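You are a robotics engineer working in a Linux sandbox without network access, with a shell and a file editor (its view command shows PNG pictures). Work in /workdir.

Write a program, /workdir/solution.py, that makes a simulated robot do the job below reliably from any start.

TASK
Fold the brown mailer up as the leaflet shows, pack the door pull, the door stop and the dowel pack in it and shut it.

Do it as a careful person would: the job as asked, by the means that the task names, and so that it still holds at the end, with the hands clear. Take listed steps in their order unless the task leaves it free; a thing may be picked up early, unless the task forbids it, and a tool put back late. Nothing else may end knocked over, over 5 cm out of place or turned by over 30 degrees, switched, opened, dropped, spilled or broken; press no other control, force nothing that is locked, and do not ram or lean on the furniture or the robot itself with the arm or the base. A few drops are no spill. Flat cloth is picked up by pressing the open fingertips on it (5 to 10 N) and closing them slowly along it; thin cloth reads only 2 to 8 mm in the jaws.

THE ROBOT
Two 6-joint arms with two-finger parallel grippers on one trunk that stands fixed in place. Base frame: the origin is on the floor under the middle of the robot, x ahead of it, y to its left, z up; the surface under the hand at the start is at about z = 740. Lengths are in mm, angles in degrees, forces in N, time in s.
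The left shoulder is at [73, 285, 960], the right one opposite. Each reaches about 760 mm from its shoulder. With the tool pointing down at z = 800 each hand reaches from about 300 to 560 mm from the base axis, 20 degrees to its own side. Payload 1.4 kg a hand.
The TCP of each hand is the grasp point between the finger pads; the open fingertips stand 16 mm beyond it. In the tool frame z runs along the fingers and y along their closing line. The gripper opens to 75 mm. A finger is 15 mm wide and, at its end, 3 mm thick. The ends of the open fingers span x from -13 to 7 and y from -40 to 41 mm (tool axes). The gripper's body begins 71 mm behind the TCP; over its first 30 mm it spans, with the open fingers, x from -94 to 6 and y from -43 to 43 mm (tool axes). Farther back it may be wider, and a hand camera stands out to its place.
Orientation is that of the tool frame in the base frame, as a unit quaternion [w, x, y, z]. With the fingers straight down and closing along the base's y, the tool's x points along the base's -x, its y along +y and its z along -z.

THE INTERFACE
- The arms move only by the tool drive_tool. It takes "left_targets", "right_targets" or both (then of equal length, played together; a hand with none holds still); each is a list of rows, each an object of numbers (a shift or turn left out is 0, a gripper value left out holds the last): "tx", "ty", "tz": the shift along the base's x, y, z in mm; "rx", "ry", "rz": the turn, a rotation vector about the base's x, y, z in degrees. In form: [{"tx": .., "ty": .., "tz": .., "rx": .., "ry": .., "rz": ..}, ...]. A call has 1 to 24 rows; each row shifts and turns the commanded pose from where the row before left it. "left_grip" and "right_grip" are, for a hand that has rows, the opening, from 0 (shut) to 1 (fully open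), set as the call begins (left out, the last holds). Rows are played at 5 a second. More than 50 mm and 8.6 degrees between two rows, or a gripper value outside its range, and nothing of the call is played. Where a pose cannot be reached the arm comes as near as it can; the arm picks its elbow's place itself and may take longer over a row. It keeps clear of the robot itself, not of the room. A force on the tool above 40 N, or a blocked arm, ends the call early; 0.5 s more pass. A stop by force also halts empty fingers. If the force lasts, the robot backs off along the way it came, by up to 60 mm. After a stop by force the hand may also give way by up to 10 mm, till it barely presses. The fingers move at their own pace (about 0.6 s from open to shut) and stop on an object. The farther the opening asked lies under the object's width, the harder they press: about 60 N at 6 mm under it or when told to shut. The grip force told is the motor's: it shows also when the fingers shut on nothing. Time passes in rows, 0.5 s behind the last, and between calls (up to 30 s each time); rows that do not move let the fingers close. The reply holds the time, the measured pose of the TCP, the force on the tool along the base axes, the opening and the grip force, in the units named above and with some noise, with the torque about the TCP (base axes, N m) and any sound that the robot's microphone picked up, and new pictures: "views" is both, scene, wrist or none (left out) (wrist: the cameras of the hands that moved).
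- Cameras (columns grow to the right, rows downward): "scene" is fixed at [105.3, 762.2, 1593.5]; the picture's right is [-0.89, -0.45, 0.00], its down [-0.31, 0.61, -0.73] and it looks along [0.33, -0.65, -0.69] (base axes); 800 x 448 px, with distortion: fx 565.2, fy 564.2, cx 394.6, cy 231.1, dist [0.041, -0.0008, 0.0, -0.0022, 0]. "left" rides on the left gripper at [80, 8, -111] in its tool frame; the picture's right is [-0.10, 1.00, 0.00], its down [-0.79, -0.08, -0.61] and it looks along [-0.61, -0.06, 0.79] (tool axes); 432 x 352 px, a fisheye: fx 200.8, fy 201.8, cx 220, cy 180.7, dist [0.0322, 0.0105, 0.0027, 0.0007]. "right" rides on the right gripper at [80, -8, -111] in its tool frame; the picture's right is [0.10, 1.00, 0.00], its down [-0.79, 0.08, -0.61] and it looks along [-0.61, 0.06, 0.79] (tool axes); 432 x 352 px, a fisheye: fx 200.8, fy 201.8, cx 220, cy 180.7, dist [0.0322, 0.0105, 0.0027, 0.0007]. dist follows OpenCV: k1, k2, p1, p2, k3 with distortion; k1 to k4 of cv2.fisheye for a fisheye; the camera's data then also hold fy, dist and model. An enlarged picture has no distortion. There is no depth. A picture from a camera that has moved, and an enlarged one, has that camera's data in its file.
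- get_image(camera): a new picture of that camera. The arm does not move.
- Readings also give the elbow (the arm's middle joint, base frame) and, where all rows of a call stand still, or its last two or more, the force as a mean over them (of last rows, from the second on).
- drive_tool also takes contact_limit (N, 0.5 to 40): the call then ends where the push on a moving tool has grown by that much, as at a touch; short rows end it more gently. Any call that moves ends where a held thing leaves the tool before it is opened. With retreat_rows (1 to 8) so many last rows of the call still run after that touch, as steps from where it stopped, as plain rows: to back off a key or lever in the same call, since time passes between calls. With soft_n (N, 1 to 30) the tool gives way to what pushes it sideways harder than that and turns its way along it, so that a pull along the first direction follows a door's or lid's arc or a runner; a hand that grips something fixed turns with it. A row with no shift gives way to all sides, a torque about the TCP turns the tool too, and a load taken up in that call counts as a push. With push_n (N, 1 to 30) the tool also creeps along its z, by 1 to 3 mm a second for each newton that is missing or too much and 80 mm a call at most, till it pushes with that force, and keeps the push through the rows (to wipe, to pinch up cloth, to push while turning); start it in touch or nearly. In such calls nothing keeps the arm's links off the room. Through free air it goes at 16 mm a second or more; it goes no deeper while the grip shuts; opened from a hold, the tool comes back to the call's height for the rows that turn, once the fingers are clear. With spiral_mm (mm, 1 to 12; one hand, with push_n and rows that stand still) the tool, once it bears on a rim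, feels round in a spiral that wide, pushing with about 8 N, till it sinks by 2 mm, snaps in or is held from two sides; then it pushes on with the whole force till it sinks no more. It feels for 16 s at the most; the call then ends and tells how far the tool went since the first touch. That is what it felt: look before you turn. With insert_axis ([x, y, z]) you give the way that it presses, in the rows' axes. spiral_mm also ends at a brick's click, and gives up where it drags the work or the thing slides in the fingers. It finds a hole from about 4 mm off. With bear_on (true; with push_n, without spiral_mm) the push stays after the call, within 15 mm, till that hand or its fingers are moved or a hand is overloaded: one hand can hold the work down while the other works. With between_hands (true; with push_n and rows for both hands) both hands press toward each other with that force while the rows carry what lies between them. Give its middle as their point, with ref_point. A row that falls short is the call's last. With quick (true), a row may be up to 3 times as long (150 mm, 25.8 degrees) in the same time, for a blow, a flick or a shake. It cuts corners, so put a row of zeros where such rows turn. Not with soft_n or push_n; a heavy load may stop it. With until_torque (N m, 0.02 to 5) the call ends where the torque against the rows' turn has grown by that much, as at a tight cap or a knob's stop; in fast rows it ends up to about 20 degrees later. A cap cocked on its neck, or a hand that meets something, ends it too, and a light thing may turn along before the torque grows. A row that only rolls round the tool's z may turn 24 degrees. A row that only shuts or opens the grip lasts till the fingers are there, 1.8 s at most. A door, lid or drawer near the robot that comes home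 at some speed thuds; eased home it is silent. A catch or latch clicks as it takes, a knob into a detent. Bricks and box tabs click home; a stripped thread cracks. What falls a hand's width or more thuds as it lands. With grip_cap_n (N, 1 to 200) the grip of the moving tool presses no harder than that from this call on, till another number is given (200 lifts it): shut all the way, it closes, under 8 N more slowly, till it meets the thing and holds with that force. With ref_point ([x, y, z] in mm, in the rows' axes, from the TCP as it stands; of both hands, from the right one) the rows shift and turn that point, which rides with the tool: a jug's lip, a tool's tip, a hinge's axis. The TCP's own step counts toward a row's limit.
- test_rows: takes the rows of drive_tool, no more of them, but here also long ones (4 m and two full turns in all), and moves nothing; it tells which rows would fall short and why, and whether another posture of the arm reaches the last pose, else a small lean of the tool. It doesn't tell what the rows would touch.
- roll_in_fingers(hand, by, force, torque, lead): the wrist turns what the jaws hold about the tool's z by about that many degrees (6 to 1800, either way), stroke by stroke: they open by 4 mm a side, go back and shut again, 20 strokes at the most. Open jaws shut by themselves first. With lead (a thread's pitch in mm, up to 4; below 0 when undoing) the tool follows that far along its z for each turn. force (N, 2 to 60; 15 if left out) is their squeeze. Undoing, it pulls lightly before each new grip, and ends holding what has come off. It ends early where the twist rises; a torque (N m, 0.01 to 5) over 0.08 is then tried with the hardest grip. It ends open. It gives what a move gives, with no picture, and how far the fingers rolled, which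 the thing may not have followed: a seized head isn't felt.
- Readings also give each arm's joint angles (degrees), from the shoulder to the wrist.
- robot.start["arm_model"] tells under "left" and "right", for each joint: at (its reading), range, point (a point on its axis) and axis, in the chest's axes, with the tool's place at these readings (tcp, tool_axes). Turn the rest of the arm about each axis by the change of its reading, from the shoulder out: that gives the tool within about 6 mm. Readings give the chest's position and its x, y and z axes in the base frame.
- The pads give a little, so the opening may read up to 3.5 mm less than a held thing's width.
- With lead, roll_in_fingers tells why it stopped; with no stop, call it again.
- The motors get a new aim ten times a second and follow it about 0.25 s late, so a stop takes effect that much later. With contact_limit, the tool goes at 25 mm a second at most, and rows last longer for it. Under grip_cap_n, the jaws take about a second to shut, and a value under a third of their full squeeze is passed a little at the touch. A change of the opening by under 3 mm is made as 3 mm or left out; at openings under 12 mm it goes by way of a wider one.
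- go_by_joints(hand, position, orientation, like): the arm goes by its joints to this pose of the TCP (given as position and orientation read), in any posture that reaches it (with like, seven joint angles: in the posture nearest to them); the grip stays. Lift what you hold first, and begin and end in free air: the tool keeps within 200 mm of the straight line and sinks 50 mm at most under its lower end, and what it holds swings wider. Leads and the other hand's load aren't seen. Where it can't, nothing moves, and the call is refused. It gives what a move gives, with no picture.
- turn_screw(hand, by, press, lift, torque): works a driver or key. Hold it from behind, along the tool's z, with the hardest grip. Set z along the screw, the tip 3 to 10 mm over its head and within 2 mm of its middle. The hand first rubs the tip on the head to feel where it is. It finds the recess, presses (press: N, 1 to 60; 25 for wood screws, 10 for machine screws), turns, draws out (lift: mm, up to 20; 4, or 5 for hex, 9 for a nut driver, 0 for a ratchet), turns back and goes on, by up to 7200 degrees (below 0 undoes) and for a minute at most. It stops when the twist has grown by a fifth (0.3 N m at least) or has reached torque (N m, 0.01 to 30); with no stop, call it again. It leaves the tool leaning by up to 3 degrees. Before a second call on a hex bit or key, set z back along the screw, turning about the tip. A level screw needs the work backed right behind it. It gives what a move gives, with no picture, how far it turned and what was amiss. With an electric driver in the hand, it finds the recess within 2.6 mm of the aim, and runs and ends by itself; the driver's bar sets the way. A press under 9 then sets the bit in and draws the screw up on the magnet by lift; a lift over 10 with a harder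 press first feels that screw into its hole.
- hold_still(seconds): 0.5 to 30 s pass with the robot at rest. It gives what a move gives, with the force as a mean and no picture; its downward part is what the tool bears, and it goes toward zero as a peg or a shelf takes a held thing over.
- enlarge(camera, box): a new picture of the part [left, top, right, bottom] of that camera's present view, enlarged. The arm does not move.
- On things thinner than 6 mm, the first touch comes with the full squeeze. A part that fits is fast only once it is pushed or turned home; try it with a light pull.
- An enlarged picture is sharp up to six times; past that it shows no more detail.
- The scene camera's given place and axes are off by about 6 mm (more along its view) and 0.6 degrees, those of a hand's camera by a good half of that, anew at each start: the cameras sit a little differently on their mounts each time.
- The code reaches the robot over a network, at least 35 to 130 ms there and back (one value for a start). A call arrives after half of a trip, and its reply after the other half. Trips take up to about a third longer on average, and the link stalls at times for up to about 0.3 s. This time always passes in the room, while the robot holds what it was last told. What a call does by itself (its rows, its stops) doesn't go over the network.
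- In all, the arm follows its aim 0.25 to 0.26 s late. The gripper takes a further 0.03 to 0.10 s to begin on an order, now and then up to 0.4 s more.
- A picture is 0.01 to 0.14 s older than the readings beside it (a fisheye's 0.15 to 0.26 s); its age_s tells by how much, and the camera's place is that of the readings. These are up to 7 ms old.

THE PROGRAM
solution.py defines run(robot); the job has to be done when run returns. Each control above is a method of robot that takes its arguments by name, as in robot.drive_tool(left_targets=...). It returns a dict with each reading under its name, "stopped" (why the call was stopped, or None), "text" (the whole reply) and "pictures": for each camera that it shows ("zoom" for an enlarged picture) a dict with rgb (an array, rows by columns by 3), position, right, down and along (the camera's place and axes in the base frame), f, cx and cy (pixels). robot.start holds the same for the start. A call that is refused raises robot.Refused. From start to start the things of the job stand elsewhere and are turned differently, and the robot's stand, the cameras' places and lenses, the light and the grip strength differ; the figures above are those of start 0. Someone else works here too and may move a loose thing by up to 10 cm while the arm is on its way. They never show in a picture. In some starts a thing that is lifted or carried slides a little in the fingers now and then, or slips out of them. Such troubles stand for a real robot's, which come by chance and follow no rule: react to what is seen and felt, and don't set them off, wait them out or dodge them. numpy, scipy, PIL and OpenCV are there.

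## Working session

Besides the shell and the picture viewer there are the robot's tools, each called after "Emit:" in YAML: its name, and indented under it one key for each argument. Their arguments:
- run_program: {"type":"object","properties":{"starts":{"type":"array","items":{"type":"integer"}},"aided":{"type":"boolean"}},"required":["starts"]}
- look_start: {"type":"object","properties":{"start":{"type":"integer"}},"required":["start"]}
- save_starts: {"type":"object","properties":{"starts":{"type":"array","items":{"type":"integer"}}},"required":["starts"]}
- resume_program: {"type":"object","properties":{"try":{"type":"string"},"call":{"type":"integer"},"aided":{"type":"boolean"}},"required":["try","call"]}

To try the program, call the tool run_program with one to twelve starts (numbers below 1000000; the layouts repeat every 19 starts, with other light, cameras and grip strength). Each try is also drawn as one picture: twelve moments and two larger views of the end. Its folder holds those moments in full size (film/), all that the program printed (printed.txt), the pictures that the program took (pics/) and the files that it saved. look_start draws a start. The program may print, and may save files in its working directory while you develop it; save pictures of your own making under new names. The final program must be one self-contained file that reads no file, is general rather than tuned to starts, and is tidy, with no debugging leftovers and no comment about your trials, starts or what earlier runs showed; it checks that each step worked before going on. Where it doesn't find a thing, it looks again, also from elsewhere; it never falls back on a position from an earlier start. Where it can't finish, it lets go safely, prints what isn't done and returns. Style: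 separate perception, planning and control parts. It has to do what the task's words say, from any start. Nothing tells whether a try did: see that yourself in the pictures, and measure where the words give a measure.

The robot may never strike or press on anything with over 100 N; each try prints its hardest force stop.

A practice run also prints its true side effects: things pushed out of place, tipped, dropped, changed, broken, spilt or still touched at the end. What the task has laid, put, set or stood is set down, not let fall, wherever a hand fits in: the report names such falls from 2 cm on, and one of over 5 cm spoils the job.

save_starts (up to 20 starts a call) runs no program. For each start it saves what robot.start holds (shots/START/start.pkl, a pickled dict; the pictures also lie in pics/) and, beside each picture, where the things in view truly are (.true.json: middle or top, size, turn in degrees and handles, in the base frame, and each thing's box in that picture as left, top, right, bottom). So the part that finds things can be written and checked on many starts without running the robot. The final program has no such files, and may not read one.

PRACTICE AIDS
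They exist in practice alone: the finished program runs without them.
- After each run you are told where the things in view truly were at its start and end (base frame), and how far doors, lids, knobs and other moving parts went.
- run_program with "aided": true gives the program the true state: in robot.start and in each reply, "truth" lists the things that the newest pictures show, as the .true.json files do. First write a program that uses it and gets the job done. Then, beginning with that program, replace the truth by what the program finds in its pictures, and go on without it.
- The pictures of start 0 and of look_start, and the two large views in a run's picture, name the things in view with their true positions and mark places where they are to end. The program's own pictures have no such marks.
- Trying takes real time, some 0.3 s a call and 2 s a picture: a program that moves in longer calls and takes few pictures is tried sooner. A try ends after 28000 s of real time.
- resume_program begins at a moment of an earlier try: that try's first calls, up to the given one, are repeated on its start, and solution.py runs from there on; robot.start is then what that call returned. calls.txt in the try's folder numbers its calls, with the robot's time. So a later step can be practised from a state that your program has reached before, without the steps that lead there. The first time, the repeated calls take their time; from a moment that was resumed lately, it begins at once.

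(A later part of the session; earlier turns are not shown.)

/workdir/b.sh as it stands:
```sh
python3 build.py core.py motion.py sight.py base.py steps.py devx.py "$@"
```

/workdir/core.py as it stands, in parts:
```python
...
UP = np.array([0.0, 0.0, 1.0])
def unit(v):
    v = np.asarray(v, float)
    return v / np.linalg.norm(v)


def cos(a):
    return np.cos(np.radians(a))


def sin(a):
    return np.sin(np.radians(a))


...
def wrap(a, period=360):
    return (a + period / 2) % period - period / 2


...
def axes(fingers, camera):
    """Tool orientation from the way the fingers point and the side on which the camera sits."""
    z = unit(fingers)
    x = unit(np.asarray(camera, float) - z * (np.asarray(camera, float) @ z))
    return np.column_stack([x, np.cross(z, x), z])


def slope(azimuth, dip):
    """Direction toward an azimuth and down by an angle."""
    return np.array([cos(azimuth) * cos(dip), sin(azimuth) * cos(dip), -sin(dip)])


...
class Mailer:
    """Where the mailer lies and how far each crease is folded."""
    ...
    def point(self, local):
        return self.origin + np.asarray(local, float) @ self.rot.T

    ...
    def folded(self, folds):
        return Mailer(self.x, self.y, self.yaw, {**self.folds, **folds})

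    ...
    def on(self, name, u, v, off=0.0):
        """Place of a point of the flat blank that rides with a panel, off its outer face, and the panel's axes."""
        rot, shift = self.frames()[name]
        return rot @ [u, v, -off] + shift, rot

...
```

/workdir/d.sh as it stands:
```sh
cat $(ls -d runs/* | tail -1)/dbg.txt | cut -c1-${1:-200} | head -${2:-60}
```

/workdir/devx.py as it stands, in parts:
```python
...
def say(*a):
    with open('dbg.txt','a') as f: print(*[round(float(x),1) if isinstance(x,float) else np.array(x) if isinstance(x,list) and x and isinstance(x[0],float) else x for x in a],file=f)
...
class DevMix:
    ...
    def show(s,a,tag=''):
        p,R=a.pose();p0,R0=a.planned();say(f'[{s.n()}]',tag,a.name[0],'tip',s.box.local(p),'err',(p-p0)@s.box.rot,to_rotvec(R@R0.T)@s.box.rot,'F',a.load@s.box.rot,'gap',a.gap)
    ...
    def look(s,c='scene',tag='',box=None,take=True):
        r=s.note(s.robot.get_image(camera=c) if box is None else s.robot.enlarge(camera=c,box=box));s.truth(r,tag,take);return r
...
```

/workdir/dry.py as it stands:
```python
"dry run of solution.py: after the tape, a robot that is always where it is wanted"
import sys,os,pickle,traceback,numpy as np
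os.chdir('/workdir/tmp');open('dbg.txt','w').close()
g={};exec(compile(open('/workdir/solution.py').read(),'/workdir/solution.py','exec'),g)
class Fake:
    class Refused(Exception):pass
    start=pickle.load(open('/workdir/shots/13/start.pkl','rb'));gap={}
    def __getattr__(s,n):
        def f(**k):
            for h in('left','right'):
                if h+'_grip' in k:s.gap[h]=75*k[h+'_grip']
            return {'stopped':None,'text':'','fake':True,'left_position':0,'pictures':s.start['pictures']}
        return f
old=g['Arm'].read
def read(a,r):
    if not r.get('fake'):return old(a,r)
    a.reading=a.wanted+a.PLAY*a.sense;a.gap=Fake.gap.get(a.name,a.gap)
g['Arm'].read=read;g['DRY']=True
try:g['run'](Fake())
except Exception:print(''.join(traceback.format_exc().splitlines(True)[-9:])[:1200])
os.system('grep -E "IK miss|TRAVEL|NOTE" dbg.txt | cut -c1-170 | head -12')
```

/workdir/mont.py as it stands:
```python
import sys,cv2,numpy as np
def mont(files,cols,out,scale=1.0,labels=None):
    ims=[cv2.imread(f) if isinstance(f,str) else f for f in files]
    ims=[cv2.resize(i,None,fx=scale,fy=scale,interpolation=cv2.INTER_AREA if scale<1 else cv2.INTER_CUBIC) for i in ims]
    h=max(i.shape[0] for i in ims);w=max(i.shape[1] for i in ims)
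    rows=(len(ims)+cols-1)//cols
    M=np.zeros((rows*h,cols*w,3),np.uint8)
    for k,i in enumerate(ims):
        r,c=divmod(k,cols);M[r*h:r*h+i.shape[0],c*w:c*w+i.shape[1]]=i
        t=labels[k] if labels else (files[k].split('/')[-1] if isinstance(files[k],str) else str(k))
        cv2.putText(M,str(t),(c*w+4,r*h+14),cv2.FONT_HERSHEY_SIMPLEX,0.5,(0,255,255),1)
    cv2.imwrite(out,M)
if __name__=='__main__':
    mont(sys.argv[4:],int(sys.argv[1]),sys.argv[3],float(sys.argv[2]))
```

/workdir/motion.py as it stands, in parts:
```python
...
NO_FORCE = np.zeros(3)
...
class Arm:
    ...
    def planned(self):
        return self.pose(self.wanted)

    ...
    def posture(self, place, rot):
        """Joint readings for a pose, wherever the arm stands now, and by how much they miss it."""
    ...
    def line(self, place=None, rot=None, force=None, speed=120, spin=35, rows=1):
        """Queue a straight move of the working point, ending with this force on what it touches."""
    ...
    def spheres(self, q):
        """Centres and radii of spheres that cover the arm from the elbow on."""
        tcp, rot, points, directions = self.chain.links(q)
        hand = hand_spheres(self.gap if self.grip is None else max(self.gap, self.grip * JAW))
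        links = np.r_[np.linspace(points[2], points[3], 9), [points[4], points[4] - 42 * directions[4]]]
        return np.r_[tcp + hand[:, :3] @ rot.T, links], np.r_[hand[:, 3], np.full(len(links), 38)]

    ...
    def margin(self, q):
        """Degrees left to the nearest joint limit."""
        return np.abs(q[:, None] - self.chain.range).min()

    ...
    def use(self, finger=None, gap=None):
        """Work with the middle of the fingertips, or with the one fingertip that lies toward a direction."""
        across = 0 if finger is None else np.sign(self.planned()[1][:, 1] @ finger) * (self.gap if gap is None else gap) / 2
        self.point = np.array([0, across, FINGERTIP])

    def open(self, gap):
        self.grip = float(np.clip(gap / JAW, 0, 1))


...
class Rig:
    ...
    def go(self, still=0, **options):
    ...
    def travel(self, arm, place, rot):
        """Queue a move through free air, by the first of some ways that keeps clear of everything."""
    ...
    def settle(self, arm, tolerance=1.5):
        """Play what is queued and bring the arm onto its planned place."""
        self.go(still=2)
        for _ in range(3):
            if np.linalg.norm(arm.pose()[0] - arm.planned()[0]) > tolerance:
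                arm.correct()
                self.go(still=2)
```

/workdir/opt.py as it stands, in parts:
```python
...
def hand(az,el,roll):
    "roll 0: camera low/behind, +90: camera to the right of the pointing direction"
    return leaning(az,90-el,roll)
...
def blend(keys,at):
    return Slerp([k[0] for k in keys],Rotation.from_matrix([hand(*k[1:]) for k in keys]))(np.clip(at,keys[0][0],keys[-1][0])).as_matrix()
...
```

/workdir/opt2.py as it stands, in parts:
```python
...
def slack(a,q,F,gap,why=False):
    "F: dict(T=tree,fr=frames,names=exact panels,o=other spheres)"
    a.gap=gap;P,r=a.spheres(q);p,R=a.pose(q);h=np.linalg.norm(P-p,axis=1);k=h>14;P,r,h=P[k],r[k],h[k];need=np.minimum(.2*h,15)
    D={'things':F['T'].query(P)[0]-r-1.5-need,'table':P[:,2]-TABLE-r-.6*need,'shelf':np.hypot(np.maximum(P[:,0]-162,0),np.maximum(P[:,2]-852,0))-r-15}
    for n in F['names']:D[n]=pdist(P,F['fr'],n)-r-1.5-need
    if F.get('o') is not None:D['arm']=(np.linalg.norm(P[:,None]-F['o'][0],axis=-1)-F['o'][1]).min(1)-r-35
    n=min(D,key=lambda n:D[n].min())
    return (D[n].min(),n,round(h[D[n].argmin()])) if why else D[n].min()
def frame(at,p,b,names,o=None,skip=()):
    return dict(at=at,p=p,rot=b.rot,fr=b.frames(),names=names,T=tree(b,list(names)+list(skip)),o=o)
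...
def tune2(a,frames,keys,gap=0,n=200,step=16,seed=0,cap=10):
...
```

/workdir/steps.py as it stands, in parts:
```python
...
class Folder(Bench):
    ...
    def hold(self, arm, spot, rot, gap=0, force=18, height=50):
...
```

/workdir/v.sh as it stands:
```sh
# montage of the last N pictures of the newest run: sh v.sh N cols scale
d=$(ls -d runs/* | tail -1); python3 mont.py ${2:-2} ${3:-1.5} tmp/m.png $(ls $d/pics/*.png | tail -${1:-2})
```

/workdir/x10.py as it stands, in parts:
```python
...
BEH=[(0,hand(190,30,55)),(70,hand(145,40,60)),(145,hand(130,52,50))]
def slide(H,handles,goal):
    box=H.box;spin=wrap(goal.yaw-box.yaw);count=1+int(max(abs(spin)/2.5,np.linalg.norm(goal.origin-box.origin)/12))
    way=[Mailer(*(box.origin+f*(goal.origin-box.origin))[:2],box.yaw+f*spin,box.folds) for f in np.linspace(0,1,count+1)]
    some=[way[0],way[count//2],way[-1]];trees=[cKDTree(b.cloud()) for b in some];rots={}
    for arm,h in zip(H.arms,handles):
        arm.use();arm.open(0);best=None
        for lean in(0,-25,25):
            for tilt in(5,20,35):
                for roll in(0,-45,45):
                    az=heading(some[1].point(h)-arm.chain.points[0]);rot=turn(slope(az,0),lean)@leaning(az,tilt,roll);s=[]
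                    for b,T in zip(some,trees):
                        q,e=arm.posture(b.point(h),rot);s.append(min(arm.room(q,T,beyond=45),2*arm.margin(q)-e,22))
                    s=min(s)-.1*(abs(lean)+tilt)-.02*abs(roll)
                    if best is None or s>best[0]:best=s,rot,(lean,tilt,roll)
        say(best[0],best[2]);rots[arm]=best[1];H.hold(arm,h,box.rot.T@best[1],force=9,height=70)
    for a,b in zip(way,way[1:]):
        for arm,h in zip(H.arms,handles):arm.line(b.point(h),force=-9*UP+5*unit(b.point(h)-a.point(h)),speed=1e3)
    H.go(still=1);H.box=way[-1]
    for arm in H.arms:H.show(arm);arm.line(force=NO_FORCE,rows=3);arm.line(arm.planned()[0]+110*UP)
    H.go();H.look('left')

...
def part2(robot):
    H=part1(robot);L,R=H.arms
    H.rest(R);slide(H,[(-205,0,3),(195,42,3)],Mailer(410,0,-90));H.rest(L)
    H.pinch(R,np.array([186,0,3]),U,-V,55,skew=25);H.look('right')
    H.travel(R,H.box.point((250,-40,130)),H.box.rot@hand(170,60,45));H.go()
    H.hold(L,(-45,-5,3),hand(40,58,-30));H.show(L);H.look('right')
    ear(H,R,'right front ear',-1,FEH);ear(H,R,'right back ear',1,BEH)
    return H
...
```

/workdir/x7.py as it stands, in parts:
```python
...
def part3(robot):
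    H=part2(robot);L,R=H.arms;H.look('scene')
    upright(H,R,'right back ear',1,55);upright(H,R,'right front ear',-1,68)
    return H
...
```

```bash
cd /workdir
python3 - <<'EOF'
s=open('x10.py').read()
a=s.index('def slide');b=s.index('def ear')
s=s[:a]+'''def wall_pose(b,s,u=55,lean=25,depth=25):
    p,fr=b.on('front',-s*u,-137+depth);z=fr[:,1]*cos(lean)+s*fr[:,0]*sin(lean)
    return p,axes(z,-s*fr[:,0])
def grasp_wall(H,arm,s,angle=None):
    p,r=wall_pose(H.box,s);arm.use();arm.open(40);H.travel(arm,p-55*r[:,2],r);H.go();arm.line(p,speed=60);H.go(still=1);H.show(arm)
    arm.open(0);H.go(still=5,grip_cap_n=30);H.show(arm)
    if angle:
        H.box=H.box.folded({'front':angle});arm.line(*wall_pose(H.box,s),force=-4*UP,rows=3);H.go(still=1);H.show(arm)
def release_wall(H,arm):
    arm.line(force=NO_FORCE,rows=2);H.go();arm.open(40);H.go(still=2);p,r=arm.planned();arm.line(p-60*r[:,2]);H.go()
def carry(H,arm,s,goal):
    box=H.box;spin=wrap(goal.yaw-box.yaw);count=1+int(max(abs(spin)/2.5,np.linalg.norm(goal.origin-box.origin)/8))
    for f in (1-cos(np.linspace(0,180,count+3)[1:]))/2:
        H.box=Mailer(*(box.origin+f*(goal.origin-box.origin))[:2],box.yaw+f*spin,box.folds);arm.line(*wall_pose(H.box,s))
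    H.settle(arm);H.show(arm)
'''+s[b:]
s=s.replace("slide(H,[(-205,0,3),(195,42,3)],Mailer(410,0,-90));","grasp_wall(H,L,1);H.look('left',take=False);carry(H,L,1,Mailer(420,0,-90));H.look('left');release_wall(H,L);H.look('left');")
s=s.replace("H.hold(L,(-45,-5,3),hand(40,58,-30));H.show(L);","grasp_wall(H,L,1,88);")
open('x10.py','w').write(s)
EOF
sh b.sh x9.py x10.py 051_start13:104; python3 dry.py
```

```text
(no output)
```

Emit:
resume_program:
  try: "051_start13"
  call: 104
  aided: true

```text
start 13: the program ran to its end; ended at 418 s after 55 calls; force stops 0; side effects: fittings front is still touched; picture: runs/054_start13/film.png
truly, at the start (base frame, mm): brown mailer middle [391.0, -43.0, 741.0], turned -131.0 degrees; door pull middle [493.0, 400.0, 748.0], turned -93.0 degrees; brown mailer inside top [394.0, -46.0, 743.0], turned -131.0 degrees; door stop middle [296.0, -409.0, 748.0], turned -58.0 degrees; dowel pack middle [652.0, -384.0, 748.0], turned -60.0 degrees; brown mailer front wall middle [315.0, 23.0, 741.0], turned to 0.0 degrees (shut 90.0, open 0.0); brown mailer right front ear middle [228.0, -78.0, 741.0], turned to -0.0 degrees (shut 90.0, open 0.0); brown mailer right wall top middle [268.0, -182.0, 741.0], turned to 0.0 degrees (shut 90.0, open 0.0); brown mailer right outer wall middle [295.0, -152.0, 741.0], turned to 0.0 degrees (shut 90.0, open 0.0); brown mailer right inner wall middle [242.0, -211.0, 741.0], turned to 0.0 degrees (shut 90.0, open 0.0); brown mailer left front ear middle [405.0, 123.0, 741.0], turned to -0.0 degrees (shut 90.0, open 0.0); brown mailer right back ear middle [377.0, -209.0, 741.0], turned to 0.0 degrees (shut 90.0, open 0.0); brown mailer left outer wall middle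 [486.0, 66.0, 741.0], turned to 0.0 degrees (shut 90.0, open 0.0); brown mailer back wall middle [466.0, -109.0, 741.0], turned to -0.0 degrees (shut 90.0, open 0.0); brown mailer right lid wing middle [458.0, -268.0, 741.0], turned to 0.0 degrees (shut 90.0, open 0.0); brown mailer left wall top middle [513.0, 96.0, 741.0], turned to 0.0 degrees (shut 90.0, open 0.0)
truly, at the end (base frame, mm): brown mailer middle [429.0, 12.0, 741.0], turned -93.0 degrees; door pull middle [493.0, 400.0, 748.0], turned -93.0 degrees; brown mailer inside top [433.0, 12.0, 743.0], turned -93.0 degrees; door stop middle [296.0, -409.0, 748.0], turned -58.0 degrees; dowel pack middle [652.0, -384.0, 748.0], turned -60.0 degrees; brown mailer front wall middle [364.0, 15.0, 778.0], turned to 87.9 degrees (shut 90.0, open 0.0); brown mailer left front ear middle [370.0, 149.0, 777.0], turned to -0.9 degrees (shut 90.0, open 0.0); brown mailer right back ear middle [483.0, -97.0, 787.0], turned to 87.3 degrees (shut 90.0, open 0.0); brown mailer right inner wall middle [419.0, -209.0, 756.0], turned to 22.5 degrees (shut 90.0, open 0.0); brown mailer right lid wing middle [561.0, -119.0, 855.0], turned to 0.5 degrees (shut 90.0, open 0.0); brown mailer left outer wall middle [436.0, 157.0, 742.0], turned to 0.2 degrees (shut 90.0, open 0.0); brown mailer right wall top middle [420.0, -173.0, 742.0], turned to 0.8 degrees (shut 90.0, open 0.0); brown mailer right outer wall middle [422.0, -133.0, 742.0], turned to 0.0 degrees (shut 90.0, open 0.0); brown mailer right front ear middle [388.0, -89.0, 778.0], turned to 93.2 degrees (shut 90.0, open 0.0); brown mailer left wall top middle [438.0, 197.0, 742.0], turned to -0.0 degrees (shut 90.0, open 0.0); brown mailer back wall middle [513.0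, 8.0, 772.0], turned to 56.7 degrees (shut 90.0, open 0.0)
truly, parts that move: brown mailer front wall turns from 90 (shut) to 0 (open) degrees: 0 at the start, 0 to 87.9 on the way, 87.9 at the end; brown mailer right front ear turns from 90 (shut) to 0 (open) degrees: -0 at the start, -1.5 to 157.2 on the way, 93.2 at the end; brown mailer right wall top turns from 90 (shut) to 0 (open) degrees: 0 at the start, -0.1 to 0.8 on the way, 0.8 at the end; brown mailer right outer wall turns from 90 (shut) to 0 (open) degrees: 0 at the start, 0 to 0 on the way, 0 at the end; brown mailer right inner wall turns from 90 (shut) to 0 (open) degrees: 0 at the start, 0 to 57.1 on the way, 22.5 at the end; brown mailer left front ear turns from 90 (shut) to 0 (open) degrees: -0 at the start, -0.9 to -0 on the way, -0.9 at the end; brown mailer right back ear turns from 90 (shut) to 0 (open) degrees: 0 at the start, -1 to 147.6 on the way, 87.3 at the end; brown mailer left outer wall turns from 90 (shut) to 0 (open) degrees: 0 at the start, 0 to 0.3 on the way, 0.2 at the end
```

```bash
cd /workdir; sh d.sh; sh v.sh 9 3 1
```

```text
--- live after call 104
[104]  TRUTH 379 -36 z741 yaw -132.5 tilt 0 back=79 front=83 Lbe=-1 Lfe=-1 Rbe=-1 Rfe=-1
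[110]  l tip [-54.6 -70.5  48. ] err [ 0.4 -0.9 -1.2] [ 0.  -0.2 -0.2] F [-0.3  0.5  0.8] gap 40.0
[111]  l tip [-53.4 -69.5  47.4] err [ 1.6  0.1 -1.7] [ 0.1 -0.2  0. ] F [-1.7 -0.8  4.4] gap 2.8
[112]  TRUTH 378 -36 z741 yaw -133.5 tilt 0 back=79 front=83 Lbe=-1 Lfe=-1 Rfe=-1
[114]  l tip [-54.7 -69.8  47.9] err [ 0.3 -0.2 -1.3] [-0.1  0.   0.1] F [-0.4  0.  -1.6] gap 2.8
[115]  TRUTH 419 1 z742 yaw -90.5 tilt 0 back=76 front=83 Lbe=-1 Lfe=-1 Rfe=-1
[119]  TRUTH 419 1 z741 yaw -90.5 tilt 0 back=76 front=82 Lbe=-1 Lfe=-1 Rfe=-1
[125] over r tip [185.9   3.1  17.9] err [-0.1  3.1  2.9] [ 0.5  0.2 -0.2] F [-0.2  2.  -1. ] gap 75.0
[126] pressed r tip [189.3 -14.1  -5.1] err [  3.3 -14.1  -8.1] [-2.2 -3.8  0.3] F [-4.1 -1.7 25.6] gap 74.2
[127] closed r tip [191.  -13.9  -5.2] err [  5.  -13.8  -8.2] [-2.2 -3.7  0.1] F [-2.8 -2.  28.3] gap 69.7
[128] tilted r tip [185.2  -5.9  -0.1] err [-0.8 -5.9 -3.1] [-1.5  0.4 -0.3] F [ 3.1 -1.2 23.3] gap 66.9
[129]  TRUTH 418 1 z742 yaw -90.5 tilt 0 back=76 front=82 Lfe=-1 Rbe=-1 Rfe=-1 Rinner=57
[132]  TRUTH 426 11 z741 yaw -92.5 tilt 0 back=72 front=80 Rbe=-1 Rfe=-2 Rinner=22 Rtop=1
[136]  l tip [-56.9 -74.1  45.9] err [-1.9 -1.6 -2.8] [-0.3  0.6 -0. ] F [-1.3 -1.7  0.7] gap 39.7
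[137]  l tip [-56.  -72.4  46.3] err [-1.   0.1 -2.4] [-0.2  0.5  0.1] F [-2.  -1.8  0.7] gap 2.8
[138]  l tip [-53.8 -63.9  46.6] err [ 1.2  1.7 -2.9] [ 0.3  0.2 -0.1] F [ 0.8 -3.5  4.9] gap 2.8
[139]  TRUTH 428 8 z742 yaw -93.5 tilt 0 back=72 front=87 Lbe=-1 Lfe=-1 Rfe=-1 Rinner=22 Rtop=1
[142] 100 r tip [ 99.  -23.   38.7] err [-4.  -1.2 -0.3] [0.1 0.3 0.2] F [ 1.  -1.4  0.4] gap 0.0
[143]  TRUTH 431 11 z741 yaw -92.5 tilt 0 back=72 front=87 Lfe=-1 Rbe=-1 Rfe=102 Rinner=22 Rtop=1
[144] 142 r tip [ 70.1 -46.   39.1] err [-3.7 -5.6 -0.3] [-0.8  0.4  0.6] F [ 1.4 -1.2  1.2] gap 0.0
[145]  TRUTH 430 11 z741 yaw -92.5 tilt 0 back=72 front=87 Lbe=-1 Lfe=-1 Rbe=-1 Rfe=157 Rinner=22 Rtop=1
[147]  TRUTH 430 11 z741 yaw -92.5 tilt 0 back=72 front=87 Lbe=-1 Lfe=-1 Rbe=-1 Rfe=157 Rinner=22 Rtop=1
[149]  TRUTH 430 11 z741 yaw -92.5 tilt 0 back=72 front=88 Lfe=-1 Rbe=-1 Rfe=93 Rinner=22 Rtop=1
[152] 100 r tip [98.7 32.6 48.1] err [-4.3 -0.8 -0.8] [0.2 0.2 0.6] F [ 0.5 -1.5 -0.4] gap 0.0
[153]  TRUTH 428 10 z741 yaw -93.5 tilt 0 back=71 front=88 Lfe=-1 Rbe=104 Rfe=93 Rinner=22 Rtop=1
[154] 142 r tip [68.2 57.4 48.2] err [-5.6  5.9  3.9] [ 1.7  0.9 -0. ] F [ 2.8 -3.6  0.9] gap 0.0
[155]  TRUTH 428 10 z741 yaw -93.5 tilt 0 back=56 front=88 Lfe=-1 Rbe=147 Rfe=93 Rtop=1
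[157]  TRUTH 428 10 z741 yaw -93.5 tilt 0 back=56 front=88 Lfe=-1 Rbe=148 Rfe=93 Rtop=1
[159]  TRUTH 428 10 z741 yaw -93.5 tilt 0 back=57 front=88 Lfe=-1 Rbe=87 Rfe=93 Rinner=22 Rtop=1
```

```bash
cd /workdir && head -14 runs/046*/dbg.txt | cut -c1-170; sh v.sh 4 2 1.3
```

```text
--- live after call 141
[141]  TRUTH 411 -2 z741 yaw -93.5 tilt 0 back=43 front=57 Lfe=-1 Rbe=75 Rinner=25 Rwing=1
[144]  r tip [116.4  62.7  61.2] err [-0.8 -1.  -2.1] [-0.2 -0.7 -0.1] F [ 2.5 -2.7  1. ] gap 2.8
[145]  r tip [112.9  37.8  56.6] err [-4.3 14.6  8.6] [ 3.1  1.  -1.6] F [1.  0.7 6.4] gap 3.7
[146]  TRUTH 411 -2 z741 yaw -93.5 tilt 0 back=63 front=57 Lfe=-1 Rbe=80 Rfe=78 Rinner=25 Rwing=1
[149]  TRUTH 411 -2 z741 yaw -93.5 tilt 0 back=62 front=57 Lfe=-1 Rbe=75 Rfe=78 Rinner=25
[152]  r tip [114.7 -50.5  58.4] err [ 0.  -2.5 -3.3] [-0.7 -0.   0.4] F [ 0.9 -1.2  4.5] gap 2.5
[153]  r tip [114.6 -31.6  51. ] err [ 0.  -8.9  3. ] [-2.2  0.1  0.9] F [ 2.7 -3.5  6.3] gap 2.8
[154]  TRUTH 412 -2 z741 yaw -93.5 tilt 0 back=62 front=74 Lfe=-1 Rbe=75 Rfe=79 Rinner=25
[157]  TRUTH 412 -2 z741 yaw -93.5 tilt 0 back=62 front=72 Lfe=-1 Rbe=75 Rfe=78 Rinner=25
[159]  r tip [230.6 -14.8   6.5] err [-1.4 -2.8 -1.5] [-0.4  0.3  0.3] F [0.8 0.4 1. ] gap 0.0
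[160]  TRUTH 412 -2 z741 yaw -93.5 tilt 0 back=62 front=72 Lfe=-1 Rbe=75 Rfe=78 Rinner=25
[161]  r tip [206.3 -13.7  49.9] err [ 1.3 -1.7 -5.1] [-0.4 -0.9 -0.1] F [ 1.8  2.  -2.6] gap 0.0
[162]  TRUTH 412 -2 z741 yaw -93.5 tilt 0 back=62 front=72 Lfe=-1 Rbe=75 Rfe=78 Rinner=38 Router=14
```

View /workdir/runs/054_start13/film.png

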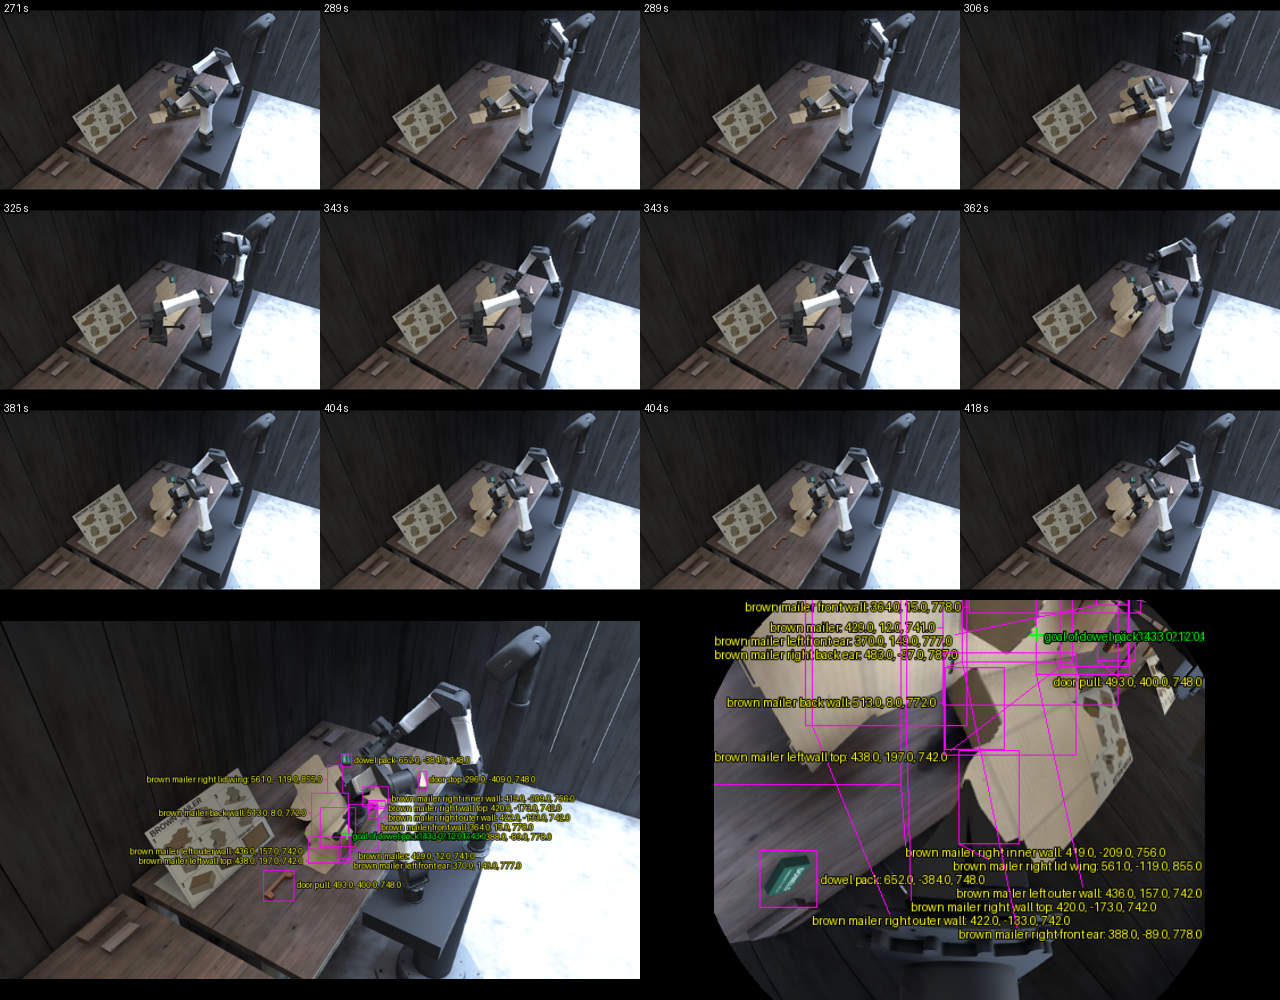

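```bash
cd /workdir && cat >> opt2.py <<'EOF'
def wall_holder(b,s=1,u=55,lean=25):
    a=ARM['left' if s>0 else 'right'];p,fr=b.on('front',-s*u,-112);r=axes(fr[:,1]*cos(lean)+s*fr[:,0]*sin(lean),-s*fr[:,0]);a.gap=3;pt=a.point;a.point=np.array([0,0,16.]);q,e=a.posture(p,r);a.point=pt
    return a.spheres(q)
EOF
cat > g14.py <<'EOF'
from opt2 import *
import sys
R=ARM['right'];gap=float(sys.argv[1])
for x in(420,470):
  FF=[]
  for w in(52,75,100):
    b=Mailer(x,0,-90,{'front':87,'back':min(w,92),'lid':w-min(w,92),'right inner':25,'right front ear':88,'right back ear':86,'right wing':0 if w<60 else 10})
    FF.append(frame(w,b.on('right wing',142,205,10 if w<60 else 3)[0],b,['right wing'],wall_holder(b)))
  for side in(1,-1) if gap else(1,):
    R.point=np.array([0,side*gap/2,16])
    for k0 in((160,30,0),(160,30,70),(160,30,-70)):
        s,K=tune2(R,[FF],[(52,*k0),(100,*k0)],gap,n=120,step=25)
        print(x,side,s,K,[round(float(blend(K,F['at'])[:,1]@b.rot.T@F['fr']['right wing'][0][:,2]*-side),2) for F in FF])
EOF
(python3 g14.py 0 > tmp/o1 &  python3 g14.py 60 > tmp/o2; wait); cat tmp/o1 tmp/o2
```

```text
420 1 -4.2 [[52, 123, 28, -61], [100, 100, 10, -52]] [-0.0, -0.3, -0.47]
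420 1 -12.0 [[52, 175, 4, 78], [100, 133, 5, 77]] [-0.76, -0.43, 0.04]
420 1 -4.4 [[52, 115, 15, -43], [100, 99, 7, -30]] [0.04, -0.31, -0.42]
470 1 -3.7 [[52, 123, 23, -54], [100, 103, 9, -70]] [-0.0, -0.24, -0.42]
470 1 -5.6 [[52, 63, 35, 71], [100, 83, 31, 97]] [0.02, 0.34, 0.65]
470 1 -4.2 [[52, 114, 14, -39], [100, 94, 5, -31]] [0.02, -0.27, -0.34]
420 1 -4.1 [[52, 122, 18, -23], [100, 83, 5, -26]] [-0.24, -0.32, -0.16]
420 1 -2.5 [[52, 179, 12, 205], [100, 192, 25, 171]] [0.97, 0.97, 0.9]
420 1 -3.5 [[52, 116, 16, -40], [100, 119, 26, -61]] [-0.01, -0.41, -0.73]
420 -1 -8.6 [[52, 108, 13, 82], [100, 83, 22, 87]] [0.46, -0.0, -0.52]
420 -1 -8.7 [[52, 111, 6, 68], [100, 80, 26, 88]] [0.6, 0.07, -0.59]
420 -1 -6.9 [[52, 133, 33, -32], [100, 106, 18, -60]] [0.35, 0.5, 0.59]
470 1 -3.1 [[52, 127, 29, -57], [100, 114, 13, -76]] [-0.06, -0.28, -0.47]
470 1 -11.2 [[52, 151, 24, 122], [100, 167, 34, 120]] [0.02, 0.37, 0.64]
470 1 -3.0 [[52, 126, 25, -49], [100, 113, 12, -69]] [-0.09, -0.32, -0.51]
470 -1 -8.7 [[52, 111, 11, 72], [100, 85, 18, 88]] [0.53, 0.09, -0.46]
470 -1 -8.7 [[52, 105, 9, 79], [100, 80, 22, 92]] [0.52, 0.03, -0.53]
470 -1 -6.5 [[52, 133, 33, -32], [100, 116, 14, -67]] [0.35, 0.48, 0.56]
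```

```bash
cd /workdir && cat > g13.py <<'EOF'
from opt2 import *
R=ARM['right'];name='right back ear'
for x in(420,470):
 for ear in(70,86):
  for dip in(30,45,60,75):
   o=[]
   for w in (50,65,80,93):
    b=Mailer(x,0,-90,{'front':87,'back':w,'lid':-2,'right inner':25,'right front ear':88,name:ear})
    p,fr=b.on(name,150,64+38);n=fr[:,2];d=b.rot@slope(90,dip);d=unit(d-n*(d@n));X=np.cross(n,d);X=X if X@b.rot@(-V*sin(dip)-UP*cos(dip))>0 else -X
    r=axes(d,X);q,e=R.posture(p,r);F=frame(0,p,b,['right front ear'],wall_holder(b),skip=[name]);s=slack(R,q,F,14,True);o.append(f'{w}: {s[0]:3.0f} {s[1][-6:]:6} {s[2]:3} m{margin(R,q)-e:3.0f}')
   print(x,ear,dip,' | '.join(o))
EOF
python3 g13.py
```

```text
420 70 30 50:   8 table  162 m 16 | 65:   6 nt ear  91 m 14 | 80:  -2 nt ear  91 m 12 | 93: -12 nt ear  91 m 12
420 70 45 50:  29 things 162 m 29 | 65:  18 nt ear  38 m 27 | 80:   4 nt ear  38 m 26 | 93:  -6 nt ear  38 m 25
420 70 60 50:  40 nt ear  38 m 48 | 65:  20 things  96 m 46 | 80:  -5 things 122 m 44 | 93: -32 things 221 m 42
420 70 75 50:  20 things  96 m 52 | 65:  -5 things 122 m 53 | 80: -39 things 221 m 55 | 93: -44 things 200 m 57
420 86 30 50:  -0 nt ear 162 m 22 | 65:   1 nt ear  66 m 19 | 80: -12 nt ear  66 m 17 | 93: -19 nt ear  66 m 15
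420 86 45 50:   1 things 162 m 35 | 65:  12 things 162 m 32 | 80:   1 nt ear  38 m 29 | 93:  -9 nt ear  54 m 27
420 86 60 50:  22 things 162 m 52 | 65:  24 nt ear  38 m 49 | 80:   5 things  96 m 45 | 93: -24 things 220 m 43
420 86 75 50:  30 things  96 m 49 | 65:   5 things  96 m 52 | 80: -32 things 220 m 54 | 93: -43 things 200 m 56
470 70 30 50:   8 table  162 m 27 | 65:   6 nt ear  91 m 25 | 80:  -2 nt ear  91 m 24 | 93: -12 nt ear  91 m 23
470 70 45 50:  29 things 162 m 42 | 65:  18 nt ear  38 m 40 | 80:   4 nt ear  38 m 38 | 93:  -6 nt ear  38 m 37
470 70 60 50:  40 nt ear  38 m 63 | 65:  20 things  96 m 60 | 80:  -5 things 122 m 58 | 93: -31 things 221 m 55
470 70 75 50:  20 things  96 m 43 | 65:  -5 things 122 m 44 | 80: -38 things 221 m 47 | 93: -43 things 201 m 49
470 86 30 50:  -0 nt ear 162 m 33 | 65:   1 nt ear  66 m 30 | 80: -12 nt ear  66 m 27 | 93: -19 nt ear  66 m 25
470 86 45 50:   1 things 162 m 47 | 65:  12 things 162 m 43 | 80:   1 nt ear  38 m 40 | 93:  -9 nt ear  54 m 38
470 86 60 50:  22 things 162 m 67 | 65:  24 nt ear  38 m 62 | 80:   5 things  96 m 58 | 93: -26 things 220 m 56
470 86 75 50:  30 things  96 m 41 | 65:   5 things  96 m 44 | 80: -34 things 220 m 47 | 93: -44 things 200 m 49
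```

```bash
cd /workdir && cat > x11.py <<'EOF'
def upright(H,arm,s=1):
    name='right back ear';b=H.box;w0,e0=b.folds['back'],b.folds[name]
    def at(f):
        p,fr=b.folded({'back':w0+f*(92-w0),name:e0+min(1,2*f)*(72-e0)}).on(name,148,64+44);n=fr[:,2];dip=66-f*22
        d=b.rot@slope(90,dip);d=unit(d-n*(d@n));x=np.cross(n,d)
        return p,axes(d,x*np.sign(x@b.rot@(-V*sin(dip)-UP*cos(dip)))),np.cross(fr[:,1],b.rot@U)*-4*min(1,2*f)
    arm.use();arm.open(28);p,r,_=at(0);H.travel(arm,p-50*r[:,2],r);H.go();arm.line(p,speed=60);H.go(still=1)
    arm.open(0);H.go(still=5,grip_cap_n=10);H.show(arm);say(at(1)[2]@b.rot)
    for f in np.linspace(0,1,10)[1:]:arm.line(*at(f))
    H.go(still=2);H.show(arm);H.look('right',take=False);arm.line(*at(.7)[:2],NO_FORCE,rows=4);H.go();arm.open(28);H.go(still=2);p,r=arm.planned();arm.line(p-60*r[:,2]);H.go();H.look('right')
def rtool(b,dip,skew=20):return b.rot@axes((-U*cos(dip)-UP*sin(dip))*cos(skew)+V*sin(skew),-V)
def roll(H,R,keys,v=-15,skew=20):
    b=H.box
    for u,z,dip,gap,look,*f in keys:
        if gap is not None:
            if R.queue:H.go()
            R.open(gap);H.go(still=3);R.use(b.rot@(UP-U),gap)
        R.line(b.point((u,v,z)),rtool(b,dip,skew),speed=50,spin=25,force=b.rot@np.array(f[0] if f else NO_FORCE,float))
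        if look:H.go(still=2);H.show(R);H.look('right',take=False)
def run(robot):
    H=part2(robot);L,R=H.arms
    upright(H,R);b=H.box
    R.use();R.open(0);H.travel(R,b.point((285,-15,30)),rtool(b,30));H.go(grip_cap_n=200)
    roll(H,R,[(238,7,30,None,0),(205,55,30,None,0),(191,79,30,55,0),(149,102,30,None,1)])
    roll(H,R,[(135,106,30,44,0),(122,104,30,None,1),(104,103,35,None,1),(90,95,50,None,1),(80,84,70,None,1),(76,66,85,None,1),(78,50,90,None,1)])
EOF
sed -i 's/np.cross(fr\[:,1\],b.rot@U)\*-4\*min(1,2\*f)/b.rot@[0,-1,0]*4*min(1,2*f)/' x11.py
sh b.sh x9.py x10.py x11.py 054_start13:159; python3 dry.py
```

```text
(no output)
```

Emit:
resume_program:
  try: "054_start13"
  call: 159
  aided: true

```text
start 13: the program ran to its end; ended at 481 s after 27 calls; force stops 0; side effects: fittings front is still touched; fittings right inner is still touched; picture: runs/055_start13/film.png
truly, at the start (base frame, mm): brown mailer middle [391.0, -43.0, 741.0], turned -131.0 degrees; door pull middle [493.0, 400.0, 748.0], turned -93.0 degrees; brown mailer inside top [394.0, -46.0, 743.0], turned -131.0 degrees; door stop middle [296.0, -409.0, 748.0], turned -58.0 degrees; dowel pack middle [652.0, -384.0, 748.0], turned -60.0 degrees; brown mailer front wall middle [315.0, 23.0, 741.0], turned to 0.0 degrees (shut 90.0, open 0.0); brown mailer right front ear middle [228.0, -78.0, 741.0], turned to -0.0 degrees (shut 90.0, open 0.0); brown mailer right wall top middle [268.0, -182.0, 741.0], turned to 0.0 degrees (shut 90.0, open 0.0); brown mailer right outer wall middle [295.0, -152.0, 741.0], turned to 0.0 degrees (shut 90.0, open 0.0); brown mailer right inner wall middle [242.0, -211.0, 741.0], turned to 0.0 degrees (shut 90.0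, open 0.0); brown mailer left front ear middle [405.0, 123.0, 741.0], turned to -0.0 degrees (shut 90.0, open 0.0); brown mailer right back ear middle [377.0, -209.0, 741.0], turned to 0.0 degrees (shut 90.0, open 0.0); brown mailer left outer wall middle [486.0, 66.0, 741.0], turned to 0.0 degrees (shut 90.0, open 0.0); brown mailer back wall middle [466.0, -109.0, 741.0], turned to -0.0 degrees (shut 90.0, open 0.0); brown mailer right lid wing middle [458.0, -268.0, 741.0], turned to 0.0 degrees (shut 90.0, open 0.0); brown mailer left wall top middle [513.0, 96.0, 741.0], turned to 0.0 degrees (shut 90.0, open 0.0)
truly, at the end (base frame, mm): brown mailer middle [430.0, 12.0, 741.0], turned -93.0 degrees; door pull middle [493.0, 400.0, 748.0], turned -93.0 degrees; brown mailer inside top [434.0, 12.0, 743.0], turned -93.0 degrees; door stop middle [296.0, -409.0, 748.0], turned -58.0 degrees; dowel pack middle [652.0, -384.0, 748.0], turned -60.0 degrees; brown mailer right wall top middle [425.0, -95.0, 818.0], turned to 13.9 degrees (shut 90.0, open 0.0); brown mailer right inner wall middle [426.0, -65.0, 800.0], turned to 112.3 degrees (shut 90.0, open 0.0); brown mailer right outer wall middle [425.0, -96.0, 778.0], turned to 90.2 degrees (shut 90.0, open 0.0); brown mailer right front ear middle [389.0, -89.0, 778.0], turned to 93.2 degrees (shut 90.0, open 0.0); brown mailer right back ear middle [470.0, -94.0, 783.0], turned to 90.6 degrees (shut 90.0, open 0.0); brown mailer front wall middle [365.0, 15.0, 778.0], turned to 88.1 degrees (shut 90.0, open 0.0); brown mailer left front ear middle [370.0, 149.0, 777.0], turned to -0.9 degrees (shut 90.0, open 0.0); brown mailer left outer wall middle [436.0, 157.0, 742.0], turned to 0.2 degrees (shut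 90.0, open 0.0); brown mailer back wall middle [503.0, 9.0, 777.0], turned to 75.0 degrees (shut 90.0, open 0.0); brown mailer right lid wing middle [523.0, -116.0, 873.0], turned to 0.5 degrees (shut 90.0, open 0.0); brown mailer left wall top middle [438.0, 197.0, 742.0], turned to -0.0 degrees (shut 90.0, open 0.0)
truly, parts that move: brown mailer front wall turns from 90 (shut) to 0 (open) degrees: 0 at the start, 0 to 88.4 on the way, 88.1 at the end; brown mailer right front ear turns from 90 (shut) to 0 (open) degrees: -0 at the start, -1.5 to 157.2 on the way, 93.2 at the end; brown mailer right wall top turns from 90 (shut) to 0 (open) degrees: 0 at the start, -0.1 to 15.1 on the way, 13.9 at the end; brown mailer right outer wall turns from 90 (shut) to 0 (open) degrees: 0 at the start, 0 to 90.4 on the way, 90.2 at the end; brown mailer right inner wall turns from 90 (shut) to 0 (open) degrees: 0 at the start, 0 to 112.3 on the way, 112.3 at the end; brown mailer left front ear turns from 90 (shut) to 0 (open) degrees: -0 at the start, -0.9 to -0 on the way, -0.9 at the end; brown mailer right back ear turns from 90 (shut) to 0 (open) degrees: 0 at the start, -1 to 147.6 on the way, 90.6 at the end; brown mailer left outer wall turns from 90 (shut) to 0 (open) degrees: 0 at the start, 0 to 0.3 on the way, 0.2 at the end
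```

```bash
cd /workdir; sh d.sh; sh v.sh 9 3 1
```

```text
--- live after call 159
[159]  TRUTH 428 10 z741 yaw -93.5 tilt 0 back=57 front=88 Lfe=-1 Rbe=87 Rfe=93 Rinner=22 Rtop=1
[162]  r tip [106.4  53.5  61.4] err [-0.6  1.2 -0.4] [-0.  -0.1  0.7] F [ 1.1 -2.3  1.8] gap 2.6
[ 0. -4.  0.]
[163]  r tip [121.2  12.   41.3] err [ 2.9 -9.5 -2.8] [-2.  -1.1  0.2] F [0.7 1.3 4.5] gap 2.8
[164]  TRUTH 426 9 z741 yaw -94.5 tilt 0 back=92 front=88 Lbe=-1 Lfe=-1 Rbe=72 Rfe=93 Rinner=22 Rtop=1
[168]  TRUTH 429 10 z741 yaw -92.5 tilt 0 back=79 front=88 Lfe=-1 Rbe=73 Rfe=93 Rinner=22 Rtop=1
[172]  r tip [148.9 -14.9 101. ] err [-0.1  0.1 -1. ] [ 0.2 -0.2 -0.3] F [ 2.   2.1 -1.3] gap 54.9
[173]  TRUTH 429 10 z741 yaw -93.5 tilt 0 back=76 front=88 Lfe=-1 Rbe=77 Rfe=93 Rinner=42 Router=53 Rtop=8
[175]  r tip [120.2 -17.6 103.3] err [-1.8 -2.6 -0.7] [-0.3  0.4  0.3] F [ 1.5 -0.3  3.2] gap 44.0
[176]  TRUTH 429 10 z741 yaw -93.5 tilt 0 back=75 front=88 Lfe=-1 Rbe=83 Rfe=93 Rinner=41 Router=71 Rtop=7
[177]  r tip [100.6 -15.7 106.4] err [-3.4 -0.7  3.4] [0.3 0.7 0.4] F [ 1.3 -0.3 -1.5] gap 44.0
[178]  TRUTH 429 10 z741 yaw -93.5 tilt 0 back=75 front=88 Lfe=-1 Rbe=87 Rfe=93 Rinner=36 Router=83 Rtop=6
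[179]  r tip [ 84.4 -13.2 101.7] err [-5.6  1.8  6.7] [0.8 1.3 0.4] F [ 0.3 -1.2 -0.1] gap 44.0
[180]  TRUTH 429 10 z741 yaw -93.5 tilt 0 back=75 front=88 Lfe=-1 Rbe=91 Rfe=93 Rinner=42 Router=90 Rtop=8
[181]  r tip [ 75.7 -12.   88.8] err [-4.3  3.   4.8] [0.8 0.7 0.4] F [ 3.8 -2.2  2.9] gap 44.0
[182]  TRUTH 429 10 z741 yaw -93.5 tilt 0 back=75 front=88 Lfe=-1 Rbe=91 Rfe=93 Rinner=61 Router=90 Rtop=15
[183]  r tip [67.7 -9.7 71.4] err [-8.3  5.3  5.4] [1.2 1.6 0. ] F [ 2.  -3.   1.5] gap 44.0
[184]  TRUTH 429 10 z741 yaw -93.5 tilt 0 back=75 front=88 Lfe=-1 Rbe=91 Rfe=93 Rinner=89 Router=90 Rtop=15
[185]  r tip [68.8 -9.7 54.5] err [-9.2  5.3  4.5] [0.9 1.6 0.4] F [ 2.1 -1.9  2.4] gap 44.0
[186]  TRUTH 429 10 z741 yaw -93.5 tilt 0 back=75 front=88 Lfe=-1 Rbe=91 Rfe=93 Rinner=112 Router=90 Rtop=14
```

View /workdir/tmp/m.png

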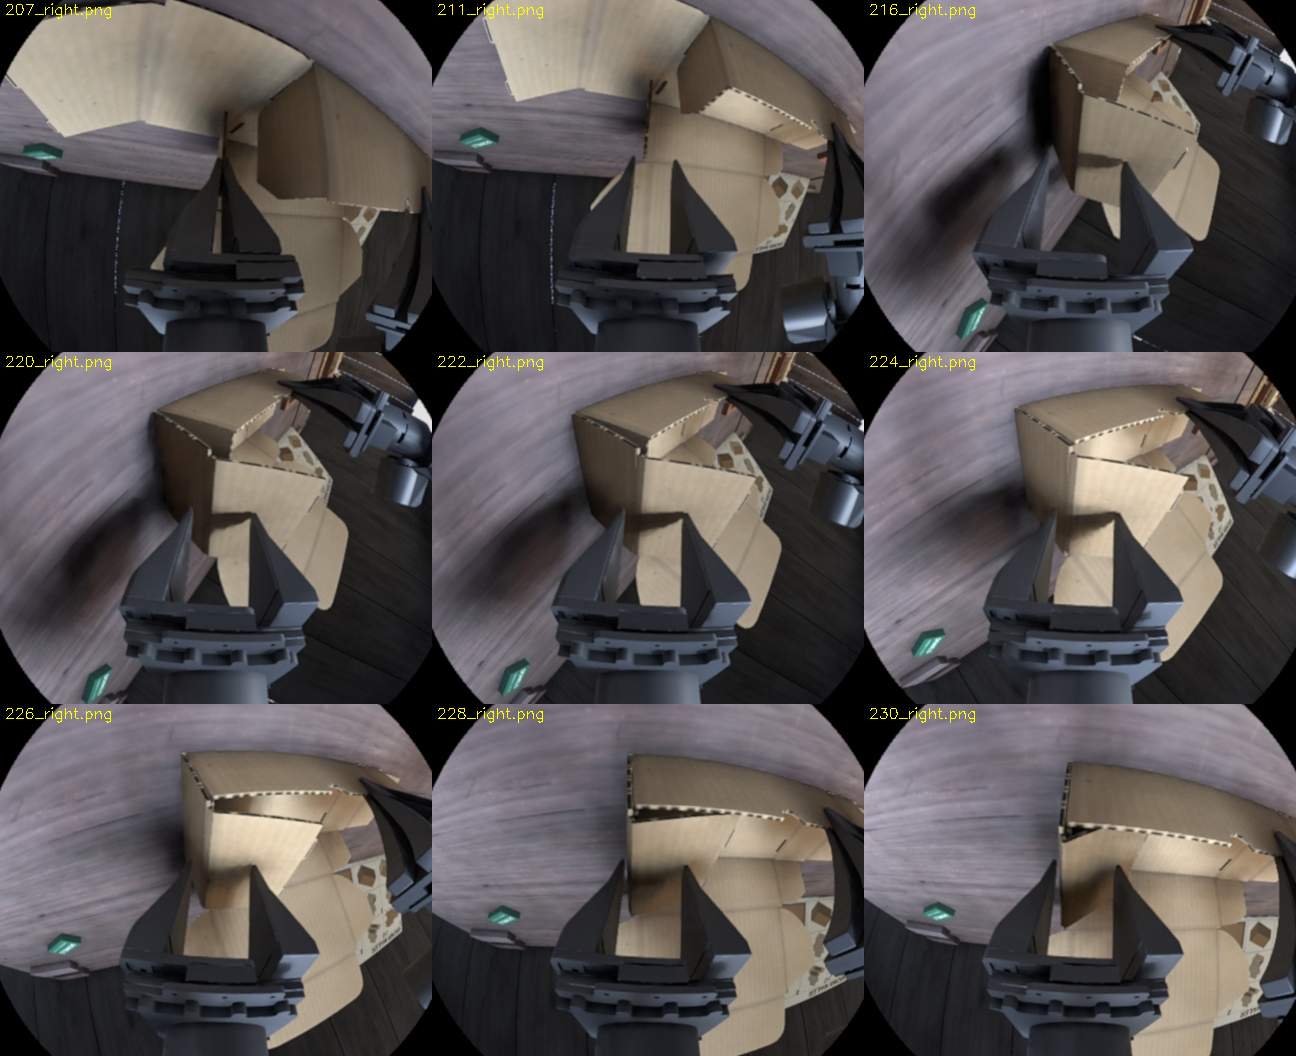

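```bash
cd /workdir
sed -i 's/^def run(robot):/def part3(robot):/' x11.py && echo "    return H" >> x11.py && cat > x12.py <<'EOF'
def run(robot):
    H=part3(robot);L,R=H.arms;b=H.box
    for gap,z in((34,45),(24,40),(16,38),(10,38)):
        R.use(b.rot@U,R.gap);p=R.planned()[0];R.use(b.rot@U,gap);R.open(gap);R.line(b.point((112,-15,z)),rows=3);H.go(still=3,grip_cap_n=15);H.show(R);H.look('right',take=False)
    R.line(b.point((112,-15,20)),speed=30);H.go(still=2);H.show(R);H.look('right',take=False)
    R.open(45);R.use(b.rot@U,45);R.line(b.point((116,-15,20)),rows=3);H.go(still=3);H.show(R);H.look('right',take=False)
EOF
sh b.sh x9.py x10.py x11.py x12.py 055_start13:186; python3 dry.py
```

```text
(no output)
```

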